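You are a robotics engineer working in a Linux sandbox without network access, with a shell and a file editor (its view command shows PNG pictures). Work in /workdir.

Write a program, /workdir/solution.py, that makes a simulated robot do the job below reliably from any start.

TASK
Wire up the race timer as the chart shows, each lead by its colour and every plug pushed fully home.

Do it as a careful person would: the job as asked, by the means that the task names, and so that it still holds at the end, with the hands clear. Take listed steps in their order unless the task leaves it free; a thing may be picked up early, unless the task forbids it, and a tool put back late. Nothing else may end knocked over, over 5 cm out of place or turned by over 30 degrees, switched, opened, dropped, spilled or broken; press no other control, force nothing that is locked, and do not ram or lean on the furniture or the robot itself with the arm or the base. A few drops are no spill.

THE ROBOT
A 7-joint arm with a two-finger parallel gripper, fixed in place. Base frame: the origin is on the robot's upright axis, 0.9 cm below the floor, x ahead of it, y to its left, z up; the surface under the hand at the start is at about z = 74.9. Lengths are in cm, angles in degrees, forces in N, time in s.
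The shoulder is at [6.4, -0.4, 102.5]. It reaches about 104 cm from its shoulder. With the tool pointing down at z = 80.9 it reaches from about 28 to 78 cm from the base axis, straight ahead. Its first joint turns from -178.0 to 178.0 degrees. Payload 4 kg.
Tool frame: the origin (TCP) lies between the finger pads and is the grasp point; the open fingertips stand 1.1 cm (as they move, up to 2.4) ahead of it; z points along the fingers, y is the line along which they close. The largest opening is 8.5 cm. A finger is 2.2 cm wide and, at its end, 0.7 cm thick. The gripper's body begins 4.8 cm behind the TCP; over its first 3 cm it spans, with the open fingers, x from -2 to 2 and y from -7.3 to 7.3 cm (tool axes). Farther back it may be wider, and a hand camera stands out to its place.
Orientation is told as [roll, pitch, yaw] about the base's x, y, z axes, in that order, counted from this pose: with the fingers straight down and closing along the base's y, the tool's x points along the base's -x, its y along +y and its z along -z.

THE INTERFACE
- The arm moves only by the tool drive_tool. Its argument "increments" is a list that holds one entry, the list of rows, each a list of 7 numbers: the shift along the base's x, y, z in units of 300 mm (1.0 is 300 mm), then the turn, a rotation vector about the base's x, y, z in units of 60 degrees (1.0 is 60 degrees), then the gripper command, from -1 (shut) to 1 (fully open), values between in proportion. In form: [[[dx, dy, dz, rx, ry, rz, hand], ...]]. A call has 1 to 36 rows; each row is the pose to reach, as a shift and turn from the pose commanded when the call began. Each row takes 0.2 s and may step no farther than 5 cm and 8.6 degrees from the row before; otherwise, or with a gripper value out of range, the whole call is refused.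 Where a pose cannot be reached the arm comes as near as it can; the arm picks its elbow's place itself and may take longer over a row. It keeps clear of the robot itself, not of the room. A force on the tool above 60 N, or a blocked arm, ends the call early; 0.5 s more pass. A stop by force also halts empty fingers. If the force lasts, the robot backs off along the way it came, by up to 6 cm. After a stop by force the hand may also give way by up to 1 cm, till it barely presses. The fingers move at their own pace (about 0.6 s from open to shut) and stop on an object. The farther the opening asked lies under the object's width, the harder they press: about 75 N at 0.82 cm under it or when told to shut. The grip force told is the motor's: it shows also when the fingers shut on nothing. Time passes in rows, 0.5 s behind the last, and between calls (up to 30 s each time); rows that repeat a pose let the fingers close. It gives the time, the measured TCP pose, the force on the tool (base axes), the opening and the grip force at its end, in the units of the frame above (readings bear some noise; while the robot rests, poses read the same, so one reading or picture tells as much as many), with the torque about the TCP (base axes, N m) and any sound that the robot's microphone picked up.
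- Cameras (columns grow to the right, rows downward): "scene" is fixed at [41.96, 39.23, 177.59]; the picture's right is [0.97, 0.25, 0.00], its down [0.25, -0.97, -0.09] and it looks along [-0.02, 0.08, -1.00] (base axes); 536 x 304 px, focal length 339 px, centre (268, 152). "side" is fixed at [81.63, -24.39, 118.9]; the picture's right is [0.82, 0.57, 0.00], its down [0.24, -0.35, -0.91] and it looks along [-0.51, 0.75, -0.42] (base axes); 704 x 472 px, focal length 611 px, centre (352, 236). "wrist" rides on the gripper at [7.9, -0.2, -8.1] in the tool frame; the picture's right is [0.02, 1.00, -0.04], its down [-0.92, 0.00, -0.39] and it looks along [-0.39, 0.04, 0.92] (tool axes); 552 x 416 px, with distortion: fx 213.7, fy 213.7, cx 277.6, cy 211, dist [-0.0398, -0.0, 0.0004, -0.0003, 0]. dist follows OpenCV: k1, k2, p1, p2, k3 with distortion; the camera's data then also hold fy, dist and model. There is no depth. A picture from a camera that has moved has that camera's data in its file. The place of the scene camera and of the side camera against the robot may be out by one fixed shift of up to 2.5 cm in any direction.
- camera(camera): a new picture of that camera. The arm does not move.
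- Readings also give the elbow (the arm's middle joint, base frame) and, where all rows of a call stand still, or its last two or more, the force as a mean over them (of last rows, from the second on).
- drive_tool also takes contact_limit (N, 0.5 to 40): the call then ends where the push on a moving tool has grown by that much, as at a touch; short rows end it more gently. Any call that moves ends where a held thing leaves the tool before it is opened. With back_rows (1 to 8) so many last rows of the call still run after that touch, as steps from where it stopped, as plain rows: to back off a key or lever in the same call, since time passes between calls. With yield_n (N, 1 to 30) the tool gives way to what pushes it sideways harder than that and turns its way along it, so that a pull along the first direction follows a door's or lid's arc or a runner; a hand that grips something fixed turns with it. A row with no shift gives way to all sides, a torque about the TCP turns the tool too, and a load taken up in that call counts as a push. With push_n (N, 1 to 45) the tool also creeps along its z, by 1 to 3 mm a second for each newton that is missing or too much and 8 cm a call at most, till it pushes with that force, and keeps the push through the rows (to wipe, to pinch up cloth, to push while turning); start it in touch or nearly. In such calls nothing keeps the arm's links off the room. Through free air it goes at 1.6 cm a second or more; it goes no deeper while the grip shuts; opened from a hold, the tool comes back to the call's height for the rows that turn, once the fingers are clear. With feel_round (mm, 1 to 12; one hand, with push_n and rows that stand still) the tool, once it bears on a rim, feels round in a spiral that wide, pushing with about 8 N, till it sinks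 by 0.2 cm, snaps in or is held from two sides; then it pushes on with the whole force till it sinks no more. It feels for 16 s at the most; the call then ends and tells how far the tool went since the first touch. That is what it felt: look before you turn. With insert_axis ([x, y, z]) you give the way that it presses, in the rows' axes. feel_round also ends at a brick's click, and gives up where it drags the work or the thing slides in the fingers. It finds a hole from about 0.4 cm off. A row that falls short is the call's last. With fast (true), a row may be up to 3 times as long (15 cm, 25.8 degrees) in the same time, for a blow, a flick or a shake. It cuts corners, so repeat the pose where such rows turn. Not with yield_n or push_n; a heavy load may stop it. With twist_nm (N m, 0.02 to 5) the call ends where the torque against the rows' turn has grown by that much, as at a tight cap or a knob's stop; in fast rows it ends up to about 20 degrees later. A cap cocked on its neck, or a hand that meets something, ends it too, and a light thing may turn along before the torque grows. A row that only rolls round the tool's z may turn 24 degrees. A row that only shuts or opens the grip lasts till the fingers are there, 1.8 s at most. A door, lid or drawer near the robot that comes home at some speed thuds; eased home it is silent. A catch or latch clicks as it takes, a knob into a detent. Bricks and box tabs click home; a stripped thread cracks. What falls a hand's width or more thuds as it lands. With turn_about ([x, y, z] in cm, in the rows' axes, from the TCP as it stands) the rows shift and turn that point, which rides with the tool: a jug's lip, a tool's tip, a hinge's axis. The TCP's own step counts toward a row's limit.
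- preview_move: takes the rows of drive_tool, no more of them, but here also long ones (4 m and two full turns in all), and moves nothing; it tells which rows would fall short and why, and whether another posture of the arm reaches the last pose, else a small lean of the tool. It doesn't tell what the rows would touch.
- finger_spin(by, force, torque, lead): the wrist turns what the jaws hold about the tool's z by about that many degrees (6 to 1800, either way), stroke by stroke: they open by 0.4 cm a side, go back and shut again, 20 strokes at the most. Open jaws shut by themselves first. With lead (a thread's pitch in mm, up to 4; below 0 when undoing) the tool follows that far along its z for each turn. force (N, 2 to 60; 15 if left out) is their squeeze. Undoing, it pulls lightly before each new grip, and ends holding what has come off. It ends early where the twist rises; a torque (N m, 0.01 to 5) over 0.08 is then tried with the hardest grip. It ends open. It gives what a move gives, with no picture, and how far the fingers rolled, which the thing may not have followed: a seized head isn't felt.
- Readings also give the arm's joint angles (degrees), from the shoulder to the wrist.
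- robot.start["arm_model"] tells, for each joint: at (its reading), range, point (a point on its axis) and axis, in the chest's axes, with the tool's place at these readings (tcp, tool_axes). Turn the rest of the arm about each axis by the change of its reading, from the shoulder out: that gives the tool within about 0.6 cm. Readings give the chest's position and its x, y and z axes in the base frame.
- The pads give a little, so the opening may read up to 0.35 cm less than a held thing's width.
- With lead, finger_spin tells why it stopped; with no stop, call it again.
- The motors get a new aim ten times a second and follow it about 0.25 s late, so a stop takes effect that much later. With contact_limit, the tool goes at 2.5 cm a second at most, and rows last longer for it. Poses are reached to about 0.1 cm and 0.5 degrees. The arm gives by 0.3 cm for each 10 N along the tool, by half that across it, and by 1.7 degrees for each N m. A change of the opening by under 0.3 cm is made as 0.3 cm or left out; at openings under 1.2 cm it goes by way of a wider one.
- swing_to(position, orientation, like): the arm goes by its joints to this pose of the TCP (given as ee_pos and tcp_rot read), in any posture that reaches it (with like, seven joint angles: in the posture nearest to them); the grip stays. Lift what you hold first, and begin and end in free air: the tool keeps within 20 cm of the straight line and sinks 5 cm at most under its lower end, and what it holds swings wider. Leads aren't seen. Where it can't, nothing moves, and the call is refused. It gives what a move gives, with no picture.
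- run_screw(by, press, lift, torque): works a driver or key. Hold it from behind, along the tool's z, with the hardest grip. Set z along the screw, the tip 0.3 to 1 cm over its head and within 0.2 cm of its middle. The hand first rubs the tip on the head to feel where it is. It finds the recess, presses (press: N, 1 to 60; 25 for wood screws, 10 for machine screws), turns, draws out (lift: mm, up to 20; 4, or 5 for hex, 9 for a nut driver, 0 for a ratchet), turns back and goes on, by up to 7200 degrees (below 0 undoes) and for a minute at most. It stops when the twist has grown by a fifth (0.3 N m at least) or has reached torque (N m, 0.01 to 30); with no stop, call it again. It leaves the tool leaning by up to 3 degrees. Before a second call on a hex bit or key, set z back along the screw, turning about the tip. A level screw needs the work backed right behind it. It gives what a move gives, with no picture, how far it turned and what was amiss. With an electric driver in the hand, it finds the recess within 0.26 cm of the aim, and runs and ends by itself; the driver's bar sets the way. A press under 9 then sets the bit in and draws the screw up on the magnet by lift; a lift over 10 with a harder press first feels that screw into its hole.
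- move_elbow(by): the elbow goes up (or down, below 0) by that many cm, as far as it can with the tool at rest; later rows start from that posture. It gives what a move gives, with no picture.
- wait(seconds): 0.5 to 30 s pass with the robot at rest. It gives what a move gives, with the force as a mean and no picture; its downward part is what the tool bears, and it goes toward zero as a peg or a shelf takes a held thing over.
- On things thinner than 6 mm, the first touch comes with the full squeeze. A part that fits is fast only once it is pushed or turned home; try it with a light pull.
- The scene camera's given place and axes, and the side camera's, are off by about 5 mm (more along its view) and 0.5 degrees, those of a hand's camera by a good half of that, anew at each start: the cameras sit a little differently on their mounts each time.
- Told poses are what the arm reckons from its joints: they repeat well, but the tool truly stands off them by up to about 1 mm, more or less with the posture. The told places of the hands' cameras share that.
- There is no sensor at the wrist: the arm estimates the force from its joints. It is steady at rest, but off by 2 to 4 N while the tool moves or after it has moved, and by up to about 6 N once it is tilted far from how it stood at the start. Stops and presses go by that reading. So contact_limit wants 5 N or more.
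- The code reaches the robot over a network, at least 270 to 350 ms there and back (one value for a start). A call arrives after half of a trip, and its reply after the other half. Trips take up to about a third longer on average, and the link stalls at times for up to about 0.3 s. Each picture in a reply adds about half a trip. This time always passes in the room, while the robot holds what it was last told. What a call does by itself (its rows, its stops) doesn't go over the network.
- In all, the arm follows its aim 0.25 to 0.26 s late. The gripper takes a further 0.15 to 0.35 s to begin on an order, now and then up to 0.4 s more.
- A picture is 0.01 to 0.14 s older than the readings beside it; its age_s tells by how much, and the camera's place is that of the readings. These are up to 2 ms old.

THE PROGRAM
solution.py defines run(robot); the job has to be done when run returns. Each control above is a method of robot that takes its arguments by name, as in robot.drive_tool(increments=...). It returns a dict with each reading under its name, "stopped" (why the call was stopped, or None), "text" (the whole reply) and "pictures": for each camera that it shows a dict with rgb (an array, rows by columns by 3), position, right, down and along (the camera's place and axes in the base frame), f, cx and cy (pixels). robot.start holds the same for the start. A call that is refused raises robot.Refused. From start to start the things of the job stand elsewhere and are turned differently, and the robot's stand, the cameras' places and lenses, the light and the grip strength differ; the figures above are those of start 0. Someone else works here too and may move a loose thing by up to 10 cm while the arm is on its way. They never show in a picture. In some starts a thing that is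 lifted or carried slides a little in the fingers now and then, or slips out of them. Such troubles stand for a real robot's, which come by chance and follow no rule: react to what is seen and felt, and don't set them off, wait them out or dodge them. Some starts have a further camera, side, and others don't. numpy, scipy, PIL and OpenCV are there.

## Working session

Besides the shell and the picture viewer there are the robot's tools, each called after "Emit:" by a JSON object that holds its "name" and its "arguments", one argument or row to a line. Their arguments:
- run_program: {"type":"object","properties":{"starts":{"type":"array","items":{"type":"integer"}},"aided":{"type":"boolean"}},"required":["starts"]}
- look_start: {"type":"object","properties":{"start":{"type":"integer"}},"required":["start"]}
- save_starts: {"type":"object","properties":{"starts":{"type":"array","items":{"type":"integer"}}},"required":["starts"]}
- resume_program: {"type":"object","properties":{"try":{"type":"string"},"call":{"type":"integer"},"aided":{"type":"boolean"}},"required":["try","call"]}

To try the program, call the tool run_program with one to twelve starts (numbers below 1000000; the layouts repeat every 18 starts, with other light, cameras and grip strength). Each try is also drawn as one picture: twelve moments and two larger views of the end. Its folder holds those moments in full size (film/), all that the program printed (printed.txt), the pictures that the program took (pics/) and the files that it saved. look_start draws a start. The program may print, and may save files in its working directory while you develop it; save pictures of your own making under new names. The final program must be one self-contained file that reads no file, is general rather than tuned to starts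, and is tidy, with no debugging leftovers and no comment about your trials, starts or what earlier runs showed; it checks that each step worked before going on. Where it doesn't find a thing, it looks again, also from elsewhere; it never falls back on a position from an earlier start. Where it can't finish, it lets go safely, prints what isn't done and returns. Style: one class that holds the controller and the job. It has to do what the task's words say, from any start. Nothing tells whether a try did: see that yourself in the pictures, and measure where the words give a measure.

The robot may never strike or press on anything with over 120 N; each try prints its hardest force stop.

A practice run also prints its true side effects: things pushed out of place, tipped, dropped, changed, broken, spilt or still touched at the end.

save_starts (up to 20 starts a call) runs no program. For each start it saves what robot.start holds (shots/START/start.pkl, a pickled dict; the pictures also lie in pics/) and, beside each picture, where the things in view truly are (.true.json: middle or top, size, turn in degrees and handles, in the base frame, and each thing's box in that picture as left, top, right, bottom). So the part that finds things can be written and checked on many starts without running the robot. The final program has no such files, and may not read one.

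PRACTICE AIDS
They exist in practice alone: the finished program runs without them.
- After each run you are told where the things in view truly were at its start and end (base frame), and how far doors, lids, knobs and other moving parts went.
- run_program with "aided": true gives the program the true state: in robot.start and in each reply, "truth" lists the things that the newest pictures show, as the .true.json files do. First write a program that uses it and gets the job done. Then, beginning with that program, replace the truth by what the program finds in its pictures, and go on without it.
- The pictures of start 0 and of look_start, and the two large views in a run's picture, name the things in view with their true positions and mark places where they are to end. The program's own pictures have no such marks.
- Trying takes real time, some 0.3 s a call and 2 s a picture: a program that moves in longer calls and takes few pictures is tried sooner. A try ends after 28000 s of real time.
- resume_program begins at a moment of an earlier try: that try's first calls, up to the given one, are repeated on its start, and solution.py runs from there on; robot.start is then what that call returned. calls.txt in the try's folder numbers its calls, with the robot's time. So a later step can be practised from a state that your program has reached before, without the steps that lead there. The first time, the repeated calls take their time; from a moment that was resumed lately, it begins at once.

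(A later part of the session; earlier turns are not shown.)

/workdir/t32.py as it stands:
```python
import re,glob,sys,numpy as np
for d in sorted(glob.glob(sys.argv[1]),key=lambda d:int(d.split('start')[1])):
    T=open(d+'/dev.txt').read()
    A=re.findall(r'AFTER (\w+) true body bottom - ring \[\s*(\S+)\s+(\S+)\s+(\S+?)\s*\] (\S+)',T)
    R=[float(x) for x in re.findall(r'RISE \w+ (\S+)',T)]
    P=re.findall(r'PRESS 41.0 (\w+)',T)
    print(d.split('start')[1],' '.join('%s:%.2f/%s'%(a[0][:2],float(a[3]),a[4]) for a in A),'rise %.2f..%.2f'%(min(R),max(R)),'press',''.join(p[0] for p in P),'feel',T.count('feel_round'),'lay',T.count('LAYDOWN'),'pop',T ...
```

```bash
cd /workdir; python3 t32.py 'runs/030_*'; for s in 86 92; do echo == $s; grep -n "RISE\|CONFIRM\|pop\|CHECK" runs/030_start$s/dev.txt | cut -c1-200; done; echo == 59; grep -n "PRESS\|INSERT\|HELD\|AFTER\|LAYDOWN\|failed" runs/030_start59/dev.txt | cut -c1-200
```

```text
4 DI:0.03/1 D:0.03/1 SU:0.00/0 A:0.10/4 GO:0.10/0 C:0.10/0 B:0.10/0 ST:0.10/1 rise -0.15..0.10 press TTTTTTTT feel 1 lay 2 pop 0 conf 0 snag 0 TF 0 take- 0
6 DI:0.03/0 D:0.13/0 SU:0.09/1 A:0.09/1 ST:0.12/0 B:0.12/1 GO:0.12/1 C:0.12/1 rise -0.00..0.10 press TTTTTTTT feel 2 lay 1 pop 0 conf 0 snag 0 TF 0 take- 0
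59 DI:0.08/0 D:0.08/0 D:0.08/0 A:0.15/4 SU:0.15/2 C:0.08/0 GO:0.08/0 B:0.08/0 ST:0.08/0 rise -0.05..0.10 press TTTTTTTTT feel 4 lay 1 pop 0 conf 0 snag 1 TF 0 take- 0
71 SU:0.09/1 A:0.09/1 DI:0.02/0 D:0.12/1 B:0.09/0 ST:0.09/0 GO:0.09/1 C:0.09/0 rise -0.05..0.05 press TTTTTTTT feel 1 lay 0 pop 0 conf 0 snag 0 TF 7 take- 0
86 SU:-0.07/0 A:0.03/3 DI:-0.03/2 D:-0.03/1 GO:0.07/1 C:-0.03/1 ST:-0.03/0 B:-0.03/0 rise -0.15..0.05 press TTTTTTTTF feel 1 lay 1 pop 0 conf 1 snag 0 TF 0 take- 0
88 D:0.12/0 DI:0.12/1 SU:0.10/0 A:0.10/0 GO:0.07/0 C:0.07/1 B:0.07/0 ST:0.07/0 rise -0.05..0.10 press TTTTTTTT feel 0 lay 2 pop 0 conf 0 snag 0 TF 1 take- 0
90 SU:-0.02/0 A:-0.02/2 DI:0.02/0 D:0.02/0 GO:0.01/0 C:0.01/0 ST:0.01/1 B:0.01/1 rise -0.05..-0.00 press TTTTTTTT feel 2 lay 0 pop 0 conf 0 snag 0 TF 0 take- 0
91 SU:0.04/0 A:0.14/4 DI:0.06/1 D:0.06/0 B:0.13/0 ST:0.03/0 GO:0.13/1 C:0.13/0 rise -0.05..0.05 press TTTTTTTT feel 1 lay 1 pop 0 conf 0 snag 0 TF 5 take- 0
92 A:0.12/0 SU:0.12/2 DI:0.14/0 D:0.14/0 B:0.09/1 ST:0.09/1 GO:0.09/0 C:0.09/0 rise -0.15..0.20 press TTTTTTTTF feel 1 lay 1 pop 0 conf 1 snag 0 TF 0 take- 0
93 SU:0.13/0 A:0.13/2 D:0.06/0 DI:0.16/1 B:0.14/0 ST:0.14/0 GO:0.14/0 C:0.14/0 rise -0.10..-0.00 press TTTTTTTT feel 0 lay 0 pop 0 conf 0 snag 0 TF 0 take- 0
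94 A:-0.05/0 SU:-0.05/0 DI:-0.02/0 D:-0.02/0 GO:0.04/1 C:0.04/0 B:0.04/1 ST:0.04/0 rise -0.10..-0.00 press TTTTTTTT feel 2 lay 7 pop 0 conf 0 snag 0 TF 1 take- 0
1013 SU:0.05/0 A:0.15/4 DI:0.09/0 D:0.09/0 GO:0.08/1 C:0.18/1 B:0.08/0 ST:0.08/0 rise -0.00..0.20 press TTTTTTTT feel 2 lay 1 pop 0 conf 0 snag 0 TF 2 take- 0
== 86
522:CHECK
544:RISE SUPPLY 0.05 [74, 75, 76]
545:RISE START -0.00 [74, 75, 76]
568:RISE A -0.10 [80, 81, 82]
569:RISE B -0.10 [80, 81, 82]
589:RISE D -0.10 [86, 87, 88]
590:RISE C -0.10 [86, 87, 88]
606:RISE DISPLAY -0.15 [92, 93, 94]
607:RISE GOAL -0.00 [92, 93, 94]
636:CONFIRM SUPPLY True False
637:CHECK
663:RISE START -0.00 [101, 102, 103]
664:RISE SUPPLY -0.00 [101, 102, 103]
680:RISE A -0.10 [107, 108, 109]
681:RISE B -0.05 [107, 108, 109]
706:RISE D -0.10 [113, 114, 115]
707:RISE C -0.15 [113, 114, 115]
724:RISE DISPLAY -0.15 [119, 120, 121]
725:RISE GOAL -0.00 [119, 120, 121]
== 92
532:CHECK
559:RISE SUPPLY -0.00 [80, 81, 82]
560:RISE START 0.05 [80, 81, 82]
584:RISE A 0.20 [86, 87, 88]
585:RISE B 0.10 [86, 87, 88]
611:RISE D -0.05 [92, 93, 94]
612:RISE C -0.00 [92, 93, 94]
628:RISE DISPLAY -0.00 [98, 99, 100]
629:RISE GOAL -0.05 [98, 99, 100]
663:CONFIRM A True False
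664:CHECK
685:RISE SUPPLY 0.15 [107, 108, 109]
686:RISE START 0.10 [107, 108, 109]
708:RISE B 0.10 [113, 114, 115]
709:RISE A -0.00 [113, 114, 115]
736:RISE D 0.05 [119, 120, 121]
737:RISE C 0.10 [119, 120, 121]
755:RISE DISPLAY -0.05 [125, 126, 127]
756:RISE GOAL -0.15 [125, 126, 127]
== 59
59:HELD photo 14 [-0.08  0.    2.24] 65.0 -> [-0.02 -0.03  2.28] 62 flaw 0.15 true [ 0.11 -0.05  2.22] tilt 1
69:PRESS 15.0 False tool-home [-0.03 -0.01  0.33] room 1.00
73:PRESS 41.0 True tool-home [-0.05 -0.   -0.22] room 0.47
75:INSERT True
79:AFTER DISPLAY true body bottom - ring [-0.02 -0.06  0.08] 0
128:HELD photo 25 [-0.3  -0.    1.69] 58.0 -> [1.01 0.11 2.75] 57 flaw 2.75 true [-1.39  0.03  1.96] tilt 23
133:PRESS 15.0 False tool-home [-0.05 -0.07  2.2 ] room 2.81
139:INSERT False
143:HELD photo 26 [-0.3  -0.    1.69] 58.0 -> [0.93 0.07 2.68] 57 flaw 2.81 true [-1.4   0.02  1.94] tilt 24
148:PRESS 15.0 False tool-home [0.07 0.02 2.12] room 2.73
154:INSERT False
158:HELD photo 27 [-0.3  -0.    1.69] 58.0 -> [0.93 0.06 2.69] 57 flaw 2.82 true [-1.33  0.05  1.88] tilt 25
163:PRESS 15.0 False tool-home [0.09 0.01 2.09] room 2.70
169:INSERT False
172:LAYDOWN
181:AFTER D true body bottom - ring [ 5.33 -7.9   0.08] 0
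183:D failed
220:HELD photo 35 [-0.32  0.    1.65] 65.0 -> [0.49 0.   2.31] 61 flaw 113199.80 true [-0.33 -0.    1.66] tilt 0
231:PRESS 15.0 True tool-home [-0.04 -0.03 -0.04] room 0.61
233:PRESS 41.0 True tool-home [-0.05 -0.04 -0.04] room 0.62
235:INSERT True
239:AFTER D true body bottom - ring [0.03 0.   0.08] 0
278:HELD photo 43 [-0.14 -0.    2.2 ] 72.0 -> [-0.26 -0.01  2.11] 76 flaw 0.15 true [-0.34 -0.09  2.26] tilt 7
285:PRESS 15.0 False tool-home [0.04 0.03 1.05] room 1.75
294:PRESS 41.0 True tool-home [ 0.24 -0.08  0.16] room 0.91
296:INSERT True
300:AFTER A true body bottom - ring [ 0.2  -0.04  0.15] 4
343:HELD photo 51 [-0.27  0.    1.72] 50.0 -> [-0.35  0.03  1.65] 48 flaw 0.37 true [-0.3  -0.03  1.72] tilt 2
351:PRESS 15.0 False tool-home [0.07 0.04 0.48] room 1.09
354:PRESS 41.0 True tool-home [0.11 0.   0.1 ] room 0.70
356:INSERT True
360:AFTER SUPPLY true body bottom - ring [0.06 0.13 0.15] 2
407:HELD photo 61 [-0.14  0.    2.2 ] 72.0 -> [-0.16 -0.01  2.19] 72 flaw 0.14 true [-0.05 -0.01  2.12] tilt 0
417:PRESS 15.0 False tool-home [ 0.07 -0.07  0.95] room 1.66
422:PRESS 41.0 True tool-home [ 0.07 -0.07 -0.14] room 0.56
424:INSERT True
428:AFTER C true body bottom - ring [ 0.04 -0.05  0.08] 0
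465:HELD photo 68 [ 0.19 -0.    2.09] 72.0 -> [ 0.22 -0.04  2.11] 71 flaw 0.14 true [0.31 0.   2.1 ] tilt 0
481:PRESS 15.0 True tool-home [ 0.02 -0.   -0.14] room 0.21
483:PRESS 41.0 True tool-home [ 0.02 -0.   -0.14] room 0.21
491:PRESS 41.0 True tool-home [0.17 0.56 0.35] room 0.71
493:INSERT True
497:AFTER GOAL true body bottom - ring [ 0.04 -0.01  0.08] 0
544:HELD photo 78 [-0.02 -0.    2.29] 65.0 -> [-0.05 -0.04  2.26] 66 flaw 0.14 true [-0.02 -0.02  2.26] tilt 1
555:PRESS 15.0 False tool-home [0.08 0.03 0.96] room 1.62
560:PRESS 41.0 True tool-home [ 0.07  0.07 -0.06] room 0.59
562:INSERT True
566:AFTER B true body bottom - ring [0.09 0.02 0.08] 0
604:HELD photo 85 [ 0.11 -0.    2.03] 78.0 -> [ 0.14 -0.05  2.04] 76 flaw 0.14 true [0.15 0.02 2.  ] tilt 0
616:PRESS 15.0 False tool-home [0.08 0.03 0.96] room 1.37
621:PRESS 41.0 True tool-home [ 0.09  0.04 -0.12] room 0.29
623:INSERT True
627:AFTER START true body bottom - ring [0.1  0.07 0.08] 0
```

```bash
cd /workdir && grep -v "^  #" runs/030_start94/dev.txt | cut -c1-210 | head -130
```

```text
LOCATE yellow views 8..10 t 73.8 
     yellow [15.74 16.01 -3.33] az163 tilt90 flat=1 flaw 0.17 err [-0.11  0.05  0.02] truetilt 90 
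     yellow [18.2  24.28 -3.33] az-160 tilt90 flat=1 flaw 0.17 err [-0.06 -0.02  0.02] truetilt 90
INSPECT yellow [18.18 24.29 -3.33] az-160 tilt90 flat=1 flaw 0.13 err [-0.07 -0.02  0.02] truetilt 90
PLAN SUPPLY None
INSPECT yellow [15.73 16.03 -3.33] az162 tilt90 flat=1 flaw 0.13 err [-0.13  0.07  0.02] truetilt 90
PLAN A socket A cost 8.2/21.6 slant 78 hold [-0.14  0.    2.53] open 2.8 toolz [-0.14  0.26 -0.96] -> at [ 0.   15.37  3.87] head -15 legs 7
CHOSEN laying socket None cost 0.4/25.3 slant -95 hold [0.04 0.   1.95] open 2.8 toolz [ 0.08 -0.03 -1.  ] -> at [ 9.51 16.79 -0.23] head 157 legs 3
STILL True photo 13  0.13 err [-0.13  0.07  0.02] truetilt 90
TAKE True
CARRY True
LAYDOWN
LOCATE yellow views 14..16 t 146.2 
     yellow [ 9.7  16.82 -3.33] az152 tilt90 flat=1 flaw 0.14 err [-0.11  0.01  0.02] truetilt 90 
     yellow [17.01 25.31 -3.33] az167 tilt90 flat=1 flaw 0.15 err [-0.05  0.    0.02] truetilt 90
INSPECT yellow [16.97 25.28 -3.33] az168 tilt90 flat=1 flaw 0.13 err [-0.06 -0.05  0.02] truetilt 90
PLAN SUPPLY socket SUPPLY cost 14.6/22.9 slant 83 hold [-0.2  0.   2.7] open 2.1 toolz [-0.03  0.42 -0.91] -> at [-0.   25.5   3.87] head 55 legs 6
INSPECT yellow [ 9.71 16.82 -3.33] az152 tilt90 flat=1 flaw 0.12 err [-0.1   0.02  0.02] truetilt 90
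PLAN A socket A cost 1.8/16.8 slant 83 hold [-0.29  0.    2.02] open 2.8 toolz [-0.11  0.06 -0.99] -> at [ 0.   15.37  3.87] head -15 legs 7
CHOSEN A 
STILL True photo 19  0.12 err [-0.1   0.02  0.02] truetilt 90
TAKE True
CARRY True
HELD photo 20 [-0.29  0.    2.02] 83.0 -> [-0.26  0.01  2.05] 81 flaw 0.14 true [-0.25  0.06  2.13] tilt 1
PRESS 15.0 False tool-home [ 0.01 -0.05  0.3 ] room 1.05
PRESS 41.0 True tool-home [-0.02 -0.05 -0.25] room 0.52
INSERT True
AFTER A true body bottom - ring [ 0.03 -0.07 -0.05] 0
A True t 218.9 call 91
LOCATE yellow views 22..24 t 247.9 
     yellow [ 5.09 21.08 -2.36] az-103 tilt52 flat=0 flaw 0.16 err [-0.11 -0.02  0.06] truetilt 49
INSPECT yellow [ 5.13 21.08 -2.29] az-102 tilt49 flat=0 flaw 0.22 err [-0.08  0.01  0.12] truetilt 49
PLAN SUPPLY None
CORDPULL socket None cost 1.3/9.9 slant 65 hold [0.  0.  1.5] open 2.8 toolz [-0.37  0.84 -0.39] -> at [10.06 19.88  3.57] head 154 legs 4
CHOSEN pull socket None cost 1.3/31.9 slant 65 hold [0.  0.  1.5] open 2.8 toolz [-0.37  0.84 -0.39] -> at [10.06 19.88  3.57] head 154 legs 4
TAKE True
CARRY True
LAYDOWN
LOCATE yellow views 27..29 t 324.9 
     yellow [ 5.56 17.12 -2.85] az-84 tilt83 flat=0 flaw 0.15 err [-0.04 -0.01  0.09] truetilt 83
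INSPECT yellow [ 5.56 17.1  -2.86] az-84 tilt83 flat=0 flaw 0.13 err [-0.03 -0.02  0.08] truetilt 83
PLAN SUPPLY None
CORDPULL socket None cost 4.9/12.4 slant -50 hold [-0.38 -0.    1.18] open 2.8 toolz [-0.29  0.13 -0.95] -> at [ 9.57 17.19  3.57] head -38 legs 3
CHOSEN pull socket None cost 4.9/43.4 slant -50 hold [-0.38 -0.    1.18] open 2.8 toolz [-0.29  0.13 -0.95] -> at [ 9.57 17.19  3.57] head -38 legs 3
TAKE True
CARRY True
LAYDOWN
LOCATE yellow views 32..34 t 396.8 
     yellow [ 5.74 14.22 -3.02] az-76 tilt89 flat=0 flaw 0.12 err [0.   0.04 0.02] truetilt 90
INSPECT yellow [ 5.74 14.25 -3.02] az-77 tilt89 flat=0 flaw 0.13 err [-0.02  0.06  0.03] truetilt 90
PLAN SUPPLY None
CORDPULL socket None cost 5.9/12.5 slant 65 hold [ 0.  -0.   1.5] open 2.8 toolz [-0.34  0.43 -0.84] -> at [ 8.89 12.95  3.57] head 115 legs 3
CHOSEN pull socket None cost 5.9/52.5 slant 65 hold [ 0.  -0.   1.5] open 2.8 toolz [-0.34  0.43 -0.84] -> at [ 8.89 12.95  3.57] head 115 legs 3
TAKE True
CARRY True
LAYDOWN
LOCATE yellow views 37..39 t 466.2 
     yellow [ 5.94 16.58 -2.94] az-77 tilt83 flat=0 flaw 0.12 err [ 0.    0.05 -0.  ] truetilt 84
INSPECT yellow [ 5.94 16.58 -2.9 ] az-77 tilt83 flat=0 flaw 0.11 err [0.   0.05 0.04] truetilt 84
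PLAN SUPPLY None
CORDPULL socket None cost 4.3/10.6 slant 65 hold [0.45 0.   1.29] open 2.8 toolz [-0.37  0.26 -0.89] -> at [10.95 16.67  3.57] head 137 legs 3
CHOSEN pull socket None cost 4.3/59.6 slant 65 hold [0.45 0.   1.29] open 2.8 toolz [-0.37  0.26 -0.89] -> at [10.95 16.67  3.57] head 137 legs 3
TAKE True
CARRY True
LAYDOWN
LOCATE yellow views 42..44 t 543.8 
     yellow [ 8.3  18.33 -2.75] az-60 tilt74 flat=0 flaw 0.15 err [-0.06  0.03  0.08] truetilt 73
INSPECT yellow [ 8.32 18.35 -2.81] az-59 tilt74 flat=0 flaw 0.15 err [-0.06  0.06  0.02] truetilt 73
PLAN SUPPLY socket SUPPLY cost 2.8/13.5 slant 65 hold [-0.29  0.    1.82] open 2.8 toolz [-0.04 -0.2  -0.98] -> at [ 0.   25.5   3.87] head 0 legs 3
CHOSEN SUPPLY 
STILL True photo 47  0.15 err [-0.06  0.06  0.02] truetilt 73
TAKE True
CARRY True
HELD photo 48 [-0.29  0.    1.82] 65.0 -> [-0.27 -0.04  1.83] 66 flaw 0.15 true [-0.31 -0.04  1.96] tilt 1
PRESS 15.0 False tool-home [-0.02  0.02  0.65] room 1.28
PRESS 41.0 True tool-home [-0.03 -0.07 -0.14] room 0.50
INSERT True
AFTER SUPPLY true body bottom - ring [ 0.07 -0.01 -0.05] 0
SUPPLY True t 629.1 call 245
LOCATE blue views 50..52 t 654.9 
     blue [ 11.03 -16.54  -3.33] az-164 tilt90 flat=1 flaw 0.17 err [-0.02 -0.02  0.02] truetilt 90 
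     blue [ 13.   -24.02  -3.33] az-167 tilt90 flat=1 flaw 0.19 err [-0.05  0.04  0.02] truetilt 90
INSPECT blue [ 13.   -24.01  -3.33] az-167 tilt90 flat=1 flaw 0.15 err [-0.05  0.04  0.02] truetilt 90
PLAN DISPLAY socket DISPLAY cost 7.1/22.2 slant 72 hold [-0.13 -0.    2.23] open 2.8 toolz [-0.3  -0.07 -0.95] -> at [  3.44 -30.41   4.33] head -55 legs 6
CHOSEN DISPLAY 
STILL True photo 54  0.15 err [-0.05  0.04  0.02] truetilt 90
TAKE True
CARRY True
HELD photo 55 [-0.13 -0.    2.23] 72.0 -> [-0.14 -0.01  2.22] 72 flaw 0.14 true [-0.07  0.05  2.27] tilt 1
PRESS 15.0 False tool-home [ 0.02 -0.03  0.34] room 0.99
PRESS 41.0 True tool-home [ 0.   -0.03 -0.22] room 0.44
INSERT True
AFTER DISPLAY true body bottom - ring [ 0.02 -0.01 -0.02] 0
DISPLAY True t 711.2 call 286
LOCATE blue views 57..61 t 756.0 
     blue [  5.63 -24.39  -1.7 ] az-106 tilt43 flat=0 flaw 0.29 err [-0.02 -0.03  0.14] truetilt 40
INSPECT blue [  5.61 -24.4   -1.79] az-105 tilt42 flat=0 flaw 0.21 err [-0.03 -0.04  0.05] truetilt 40
PLAN D None
CORDPULL socket None cost 1.4/10.5 slant -50 hold [0.  0.  1.5] open 2.8 toolz [-0.22  0.6  -0.77] -> at [  8.58 -30.55   3.57] head -76 legs 3
CHOSEN pull socket None cost 1.4/32.5 slant -50 hold [0.  0.  1.5] open 2.8 toolz [-0.22  0.6  -0.77] -> at [  8.58 -30.55   3.57] head -76 legs 3
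TAKE True
CARRY True
LAYDOWN
LOCATE blue views 64..66 t 827.3 
     blue [  6.36 -26.48  -2.33] az-103 tilt69 flat=0 flaw 0.31 err [-0.16 -0.09  0.12] truetilt 56
INSPECT blue [  6.4  -26.52  -2.36] az-92 tilt58 flat=0 flaw 0.14 err [-0.08 -0.04  0.04] truetilt 56
PLAN D socket D cost 14.9/23.4 slant 30 hold [0.13 0.   2.09] open 2.1 toolz [-0.42 -0.56 -0.71] -> at [ -0.   -15.37   4.33] head -80 legs 3
CHOSEN D 
STILL True photo 69  0.14 err [-0.08 -0.04  0.04] truetilt 56
TAKE True
CARRY True
HELD photo 70 [0.13 0.   2.09] 30.0 -> [-0.04 -0.05  1.95] 21 flaw 0.27 true [0.13 0.01 2.16] tilt 2
PRESS 15.0 False tool-home [-0.01  0.01  1.27] room 1.97
PRESS 41.0 True tool-home [-0.12  0.09 -0.11] room 0.59
INSERT True
AFTER D true body bottom - ring [ 0.07 -0.06 -0.02] 0
D True t 897.6 call 365
LOCATE red views 72..74 t 922.2 
     red [ 13.44 -32.72  -3.33] az-175 tilt90 flat=1 flaw 0.16 err [-0.06 -0.07  0.02] truetilt 90 
     red [10.23 -6.42 -3.33] az-166 tilt90 flat=1 flaw 0.18 err [-0.11  0.07  0.02] truetilt 90
INSPECT red [ 13.42 -32.72  -3.33] az-175 tilt90 flat=1 flaw 0.13 err [-0.08 -0.08  0.02] truetilt 90
PLAN GOAL socket GOAL cost 0.9/12.0 slant 78 hold [-0.22  0.    2.13] open 2.8 toolz [-0.21 -0.02 -0.98] -> at [  5.98 -34.98   5.86] head 5 legs 6
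CHOSEN GOAL 
STILL True photo 76  0.13 err [-0.08 -0.08  0.02] truetilt 90
TAKE True
CARRY True
HELD photo 77 [-0.22  0.    2.13] 78.0 -> [-0.21 -0.05  2.13] 78 flaw 0.14 true [-0.18 -0.    2.14] tilt 1
PRESS 15.0 False tool-home [ 0.04 -0.04  0.87] room 1.57
PRESS 41.0 True tool-home [ 0.04 -0.01 -0.21] room 0.50
INSERT True
```

```bash
cd /workdir && cat src/c_cam.py src/d_row.py; sed -n 150,175p src/b_arm.py
```

```text
    # ------------------------------------------------------------------ cameras

    def read_hand_camera(self):
        """Notes where the hand camera sits on the tool and which way each of its pixels looks."""
        self.mount_error = np.zeros(6)
        view = self.make_view(self.robot.start["pictures"]["wrist"])
        position, axes = self.measured_pose()
        self.lens_position = axes.T @ (view.position - position)
        height, width = view.rgb.shape[:2]
        pixels = np.stack(np.meshgrid(np.arange(width), np.arange(height)), -1).astype(float)
        matrix = np.array([[view.focal[0], 0, view.centre[0]], [0, view.focal[1], view.centre[1]], [0, 0, 1]])
        flat = cv2.undistortPointsIter(pixels.reshape(-1, 1, 2), matrix, view.distortion, None, None, (3, 20, 1e-6))
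        self.pixel_rays = self.unit(np.dstack([flat.reshape(height, width, 2), np.ones((height, width))]))

    def make_view(self, picture):
        axes = Rotation.from_matrix(np.column_stack([picture["right"], picture["down"], picture["along"]])).as_matrix()
        view = Record(rgb=np.asarray(picture["rgb"]), told=(np.array(picture["position"], float), axes),
                      focal=np.array([picture["f"], picture.get("fy", picture["f"])], float),
                      centre=np.array([picture["cx"], picture["cy"]]) - 0.5,
                      distortion=np.array(picture.get("dist", np.zeros(5)), float),
                      tool=self.measured_pose(), opening=float(self.reading["grip_width"]), layers=None)
        self.place_view(view, self.mount_error)
        return view

    @staticmethod
    def place_view(view, error):
        position, axes = view.told
        view.position = position + axes @ error[:3]
        view.axes = axes @ Rotation.from_rotvec(error[3:], degrees=True).as_matrix()

    def photo(self):
        return self.make_view(self.listen(self.robot.camera(camera="wrist"))["pictures"]["wrist"])

    @staticmethod
    def project(view, points):
        """Pixels and depths of points; those behind the camera or far beside it come out off the picture."""
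        local = (points - view.position) @ view.axes
        depth = np.maximum(local[..., 2], 1e-3)
        x, y = local[..., 0] / depth, local[..., 1] / depth
        square = np.minimum(x * x + y * y, 4.0)
        k1, k2, p1, p2, k3 = view.distortion
        gain = 1 + square * (k1 + square * (k2 + square * k3))
        pixels = np.stack([x * gain + 2 * p1 * x * y + p2 * (square + 2 * x * x),
                           y * gain + p1 * (square + 2 * y * y) + 2 * p2 * x * y], -1) * view.focal + view.centre
        return np.where((square < 4.0)[..., None], pixels, -99.0), depth

    @staticmethod
    def in_picture(view, pixels, border=0):
        size = np.array(view.rgb.shape[1::-1])
        return ((pixels >= border) & (pixels <= size - 1 - border)).all(-1)

    @staticmethod
    def sample(image, pixels):
        """The image's values at a two-dimensional array of pixels."""
        return cv2.remap(image, pixels.astype(np.float32), None, cv2.INTER_LINEAR, borderMode=cv2.BORDER_REPLICATE)

    def look_at(self, target, distance, earlier=(), spread=1.0, wish=None, colour=None, slants=(0, 42)):
        """A list with a picture of a point from a free spot: from a new side, or with the tool near the wished axes."""
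        count = 800
        uniform = self.random.uniform
        headings = self.azimuth(target - self.shoulder) + uniform(-80, 80, count)
        tilts = uniform(slants[0] / 2 - 15, slants[1] + 13, count)
        axes = self.leaning(headings, tilts) @ self.turn(0, uniform(-25, 25, count))
        sight = (self.turn(1, -8 + spread * uniform(-16, 16, count))
                 @ self.turn(0, spread * uniform(-30, 30, count)))[..., 2]
        ranges = distance * uniform(1.0, 1.5, count)
        position = target - self.apply(axes, self.lens_position + sight * ranges[:, None])
        joints = self.inverse_near(position, axes, np.array([0, 0, 0, 0, 0, 60, 0.0]))
        usable = self.joint_room(joints) > 4
        joints, axes, ranges, sight = joints[usable], axes[usable], ranges[usable], self.apply(axes, sight)[usable]
        if not usable.any():
            return []
        solid, soft = self.posture_gaps(joints, self.opening, self.keep_out())
        slant = np.degrees(np.arccos(-sight[:, 2]))
        score = (-0.15 * np.abs(joints - self.joints()).max(-1) - 25 * (ranges / distance - 1)
                 - np.maximum(slant - slants[1], 0) - 3 * np.maximum(slants[0] - slant, 0)
                 - 15 * np.maximum(3 - soft, 0))
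        if wish is not None:
            score -= np.degrees(Rotation.from_matrix(axes @ wish.T).magnitude())
        elif earlier:
            before = self.unit(target - np.array([view.position for view in earlier]))
            score += np.minimum(np.degrees(np.arccos(np.clip(sight @ before.T, -1, 1))).min(-1), 42)
        if colour:
            score -= 60 * self.hidden_share(target, target - sight * ranges[:, None], colour)
        for best, tolerance in zip((k for k in np.argsort(-score) if solid[k] > 2.0), (0.8, 0.8, 1.5, 3, 6, 20)):
            if self.travel(joints[best], tolerance):
                return [self.photo()]
        return []

    def housing_hits(self, origins, rays, grown=0.0):
        """For each housing, how far along the rays it is met; infinite where it is missed."""
        start = (origins - self.row.origin) @ self.row.axes
        way = rays @ self.row.axes
        inverse = 1.0 / np.where(np.abs(way) < 1e-9, 1e-9, way)
        hits = []
        for middle, half, _ in self.row.boxes:
            centre, slack = (middle - start) * inverse, (half + grown) * np.abs(inverse)
            enter, leave = (centre - slack).max(-1), (centre + slack).min(-1)
            hits.append(np.where((enter < leave) & (leave > 0), enter, np.inf))
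        return hits

    def hidden_share(self, target, eyes, colour):
        """How much of a plug at the target is behind a housing, or in front of one of its colour, from each eye."""
        points = target + np.array(list(product((-1.5, 0, 1.5), (-1.5, 0, 1.5), (0.0,))))
        offsets = points - eyes[:, None]
        hits = self.housing_hits(eyes[:, None], self.unit(offsets))
        hidden = np.min(hits, 0) < np.linalg.norm(offsets, axis=-1)
        for hit, (_, _, paint) in zip(hits, self.row.boxes):
            if paint == colour:
                hidden |= np.isfinite(hit)
        return hidden.mean(-1)

    # ------------------------------------------------------------------ the units and the chart

    def ring_scores(self, view, middle, half_size, grain):
        """How much each point of a level square looks like a socket: a pale ring round a dark hole."""
        rim = int(1.4 / grain)
        steps = np.arange(-int(half_size / grain) - rim, int(half_size / grain) + rim + 1) * grain
        points = middle + np.stack([*np.meshgrid(steps, steps), np.zeros((len(steps),) * 2)], -1)
        pixels, _ = self.project(view, points)
        patch = self.sample(np.sqrt(view.rgb.min(-1).astype(np.float32)), pixels)
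        radius = np.hypot(*np.mgrid[-rim:rim + 1, -rim:rim + 1]) * grain
        ring = np.clip((RING_RADIUS - radius) / 0.2 + 0.5, 0, 1) * np.clip((radius - 0.33) / 0.2 + 0.5, 0, 1)
        scores = cv2.matchTemplate(patch - patch.mean(), ring.astype(np.float32), cv2.TM_CCOEFF_NORMED)
        inner = np.s_[rim:-rim, rim:-rim]
        contrast = (ndimage.maximum_filter(patch, 2 * rim) - ndimage.minimum_filter(patch, 2 * rim))[inner]
        return scores * (self.in_picture(view, pixels[inner], 6) & (contrast > 1.0)), points[inner]

    @staticmethod
    def socket_places(size):
        """Where the sockets lie along the row; the timer's own spread with its size."""
        return np.array([place * (size if len(name) == 1 else 1.0) for name, place in SOCKETS.items()])

    def match_row(self, view):
        """Looks for the pattern of eight sockets in one picture; gives how many fit, its middle, way and size."""
        middle = np.array([*self.shoulder[:2], self.bench + HOUSING_HEIGHT])
        scores, points = self.ring_scores(view, middle, 90.0, 0.2)
        peaks = (scores == ndimage.maximum_filter(scores, 9)) & (scores > 0.45)
        order = np.argsort(-scores[peaks])[:40]
        rings, weights = points[peaks][order], scores[peaks][order]
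        a, b = np.triu_indices(len(rings), 1)
        spans = np.linalg.norm(rings[b] - rings[a], axis=-1)
        best = Record(score=0.0, count=0)
        for size in np.arange(0.9, 1.07, 0.015):
            places = self.socket_places(size)
            for first, second in combinations(places, 2):
                pairs = np.flatnonzero((spans > 15) & (np.abs(spans / (second - first) - 0.98) < 0.08))
                if len(pairs) == 0:
                    continue
                ways = (rings[b[pairs]] - rings[a[pairs]]) / (second - first)
                spots = rings[a[pairs], None] + (places - first)[:, None] * ways[:, None]
                misses = np.linalg.norm(spots[:, :, None] - rings, axis=-1)
                fits = (weights * np.clip(1.5 - misses / 0.4, 0, 1)).max(-1)
                k = fits.sum(-1).argmax()
                if fits[k].sum() > best.score:
                    middle = view.position + (spots[k].mean(0) - view.position) / np.linalg.norm(ways[k])
                    best = Record(score=fits[k].sum(), count=int((fits[k] > 0.25).sum()), middle=middle,
                                  way=self.unit(ways[k]), size=size)
        return best

    def set_row(self, middle, way, size):
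        """The row's frame: x away from the robot, y along the row, its origin level with the sockets."""
        away = np.cross(way, UP)
        away *= np.sign(away @ (middle - self.shoulder))
        boxes = [(np.array([0.0, place, -HOUSING_HEIGHT * size]),
                  np.array([HOUSING_HALF_DEPTH, half, HOUSING_HEIGHT]) * size, paint)
                 for place, half, paint in HOUSINGS]
        self.row = Record(origin=middle, axes=np.array([away, way, UP]).T, size=size, boxes=boxes,
                          away=away, way=way, heading=float(self.azimuth(away)))
        self.bench = middle[2] - HOUSING_HEIGHT * size
        self.sockets = {name: middle + way * place for name, place in zip(SOCKETS, self.socket_places(size))}

    def find_row(self):
        """Finds the row roughly: in the first pictures, or else by panning the hand camera high over the bench."""
        def views():
            for name in ("scene", "wrist"):
                yield self.make_view(self.robot.start["pictures"][name])
            here = self.azimuth(self.aim_position - self.shoulder)
            for heading in sorted(range(-60, 91, 30), key=lambda heading: abs(heading - here)):
                position = self.shoulder + self.level(heading) * 36 + UP * 7
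                if self.travel(self.inverse(position, self.leaning(heading, 18), 0.0, 1)):
                    yield self.photo()
                    yield self.make_view(self.robot.camera(camera="scene")["pictures"]["scene"])

        for view in views():
            match = self.match_row(view)
            if match.count < 6:
                continue
            across = np.cross(match.way, UP)
            spots = np.array([[match.middle + match.way * (SOCKETS[gate] + a) + across * b
                               for a in (-2.2, 2.2) for b in (-1, 0, 1)] for gate in ("START", "GOAL")])
            paint = np.median(self.sample(view.rgb, self.project(view, spots)[0]), 1) + 1.0
            greenness = paint[:, 1] / paint[:, 0]
            self.set_row(match.middle, match.way * np.sign(greenness[0] - greenness[1]), match.size)
            yield

    def find_ring(self, view, guess, reach):
        """The pixel of the socket near the guessed point, or None."""
        scores, points = self.ring_scores(view, guess, reach, 0.05)
        i, j = np.unravel_index(scores.argmax(), scores.shape)
        if scores[i, j] < 0.68 or min(i, j) == 0 or max(i, j) == len(scores) - 1:
            return None
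        shift = [(low - high) / (2 * (low + high - 2 * peak) - 1e-9)
                 for low, peak, high in (scores[i, j - 1:j + 2], scores[i - 1:i + 2, j])]
        pixel = self.project(view, points[i, j] + np.array([*shift, 0.0]) * 0.05)[0]
        return pixel if self.in_picture(view, pixel, 14) else None

    def adjust_row(self, views, reach):
        """Fits the row and the hand camera's mounting to the sockets in the pictures; tells whether they agree."""
        sightings = [(view, index, pixel) for view in views for index, point in enumerate(self.sockets.values())
                     for pixel in [self.find_ring(view, point, reach)] if pixel is not None]
        if len(sightings) < 6:
            return False
        start = np.r_[self.row.origin, self.azimuth(self.row.way), self.row.size, self.mount_error]

        def misses(x):
            for view in views:
                self.place_view(view, x[5:])
            points = x[:3] + np.outer(self.socket_places(x[4]), self.level(x[3]))
            errors = [self.project(view, points[index])[0] - pixel for view, index, pixel in sightings]
            return np.r_[np.ravel(errors) / 0.4, x[5:8] / 0.2, x[8:] / 0.3, (x[2] - start[2]) / 2.0]

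        fit = least_squares(misses, start, loss="soft_l1", f_scale=1.5, x_scale="jac")
        self.set_row(fit.x[:3], self.level(fit.x[3]), fit.x[4])
        self.mount_error = fit.x[5:]
        return np.median(np.abs(misses(fit.x)[:-7])) < 2.0 and len(sightings) >= 2 * len(views)

    def chart_pose(self, guesses):
        """Origin (middle of the lower edge) and axes of the board for rows of: away, along, turn."""
        origin = self.row.origin + guesses[..., :2] @ self.row.axes.T[:2]
        origin[..., 2] = self.bench
        return origin, self.turn(2, self.row.heading - 90 + guesses[..., 2]) @ self.turn(0, CHART_SLOPE)

    def read_chart(self, view):
        """Finds the chart by its four coloured lines and reads which colour joins which sockets."""
        tints, brightness = self.tints(view)
        gaps = np.dstack([ndimage.distance_transform_edt(tint < 0.25 * brightness + 4) for tint in tints.values()])
        heights = [line[0] for line in CHART_LINES]
        on = np.array([(x, y, 0.0) for y in heights for x in np.linspace(-7.7, 6.9, 8)])
        off = np.array([(x, y - drop, 0.0) for y in heights for x, drop in ((-9.5, 0), (8.7, 0), (-4, 1.8), (4, 1.8))])

        def gaps_at(guesses, points):
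            origin, axes = self.chart_pose(guesses)
            places = origin[:, None] + points @ np.swapaxes(axes, 1, 2) * guesses[:, 3:, None]
            pixels, depth = self.project(view, places)
            found = self.sample(gaps, pixels) * (depth / view.focal[0])[..., None]
            return np.where(self.in_picture(view, pixels)[..., None], np.minimum(found, 3.0), 3.0)

        def judge(guesses):
            lines = gaps_at(guesses, on).reshape(len(guesses), 4, -1, 4).mean(2)
            stray = np.maximum(0.6 - gaps_at(guesses, off).min(-1), 0).mean(-1)
            return lines.min(2).mean(1) + lines.min(1).mean(1) + 2 * stray, lines

        guesses = np.array(list(product(np.arange(12, 46, 1.5), np.arange(-30, 31, 2.5), range(-35, 36, 7), [1.0])))
        for width in (1.0, 0.7, 0.5, 0.3, 0.2, 0.1):
            leaders = guesses[np.argsort(judge(guesses)[0])[:20]]
            guesses = np.repeat(leaders, 60, 0) + self.random.normal(size=(1200, 4)) * [1.0, 1.5, 4.0, 0.02] * width
            guesses = np.vstack([leaders, guesses])
            guesses[:, 3] = np.clip(guesses[:, 3], 0.9, 1.1)
        costs, lines = judge(guesses)
        best = costs.argmin()
        colours = [list(HUES)[k] for k in lines[best].argmin(1)]
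        if costs[best] > 0.5 or len(set(colours)) < 4:
            return False
        origin, axes = self.chart_pose(guesses[best])
        self.chart = Record(origin=origin, axes=axes, half_width=CHART_HALF_WIDTH * guesses[best, 3])
        self.wiring = {colour: line[1:] for colour, line in zip(colours, CHART_LINES)}
        return True

    def find_chart(self):
        for aside, tilt, height in ((0, 55, 32), (20, 50, 32), (-20, 50, 32), (0, 42, 40)):
            heading = self.azimuth(self.row.origin + self.row.away * 30 - self.shoulder)
            position = self.shoulder + self.level(heading + aside) * 47
            position[2] = self.bench + height
            joints = self.inverse_near(position, self.leaning(heading - aside, tilt), np.zeros(7))
            if self.travel(joints) and self.read_chart(self.photo()):
                return True
        return False

    def survey(self):
        """Finds the sockets and the chart, and calibrates the hand camera on the sockets."""
        for _ in self.find_row():
            views = self.look_at(self.row.origin, 40, spread=0.2, wish=self.leaning(self.row.heading, 12))
            match = self.match_row(views[0]) if views else None
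            if match and match.count >= 5:
                self.set_row(match.middle, match.way * np.sign(match.way @ self.row.way), match.size)
                break
        else:
            return False
        if not self.find_chart():
            return False
        for along, turned, tilt in SURVEY_VIEWS:
            target = self.row.origin + self.row.way * along
            wish = self.leaning(self.azimuth(target - self.shoulder) + turned, tilt)
            views += self.look_at(target, 21, spread=0.3, wish=wish)
            self.adjust_row(views, 1.5)
        return self.adjust_row(views, 0.5)


    def arch_of(self, colour):
        """Points that fill the room which a cord may take up, going by its seated plugs alone."""
        tops = [self.sockets[name] + UP * 8.0 for name in self.wiring[colour] if name in self.seated]
        if not tops:
            return np.zeros((0, 3))
        if len(tops) == 1:
            tops.append(tops[0] + self.row.away * 9.0 - UP * 3.0)
        around = np.vstack([np.zeros(3), np.eye(3), -np.eye(3)[:2]]) * 2.5
        return (self.between(tops, 10)[:, None] + around).reshape(-1, 3)

    # ------------------------------------------------------------------ motion

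    def measured_pose(self):
        axes = Rotation.from_euler("xyz", self.reading["tcp_rot"], degrees=True).as_matrix() @ TOOL_DOWN
        return np.array(self.reading["ee_pos"], float), axes

    def joints(self):
        return np.array(self.reading["joint angles"], float)

    def force(self):
        return np.array(self.reading["wrist_force"], float)

    def listen(self, reply):
        """A plug snaps as it goes home and pops as it comes loose; a pop may be that of any plug near the hand."""
        for sound in re.findall("snap|pop", str(reply.get("heard"))):
```

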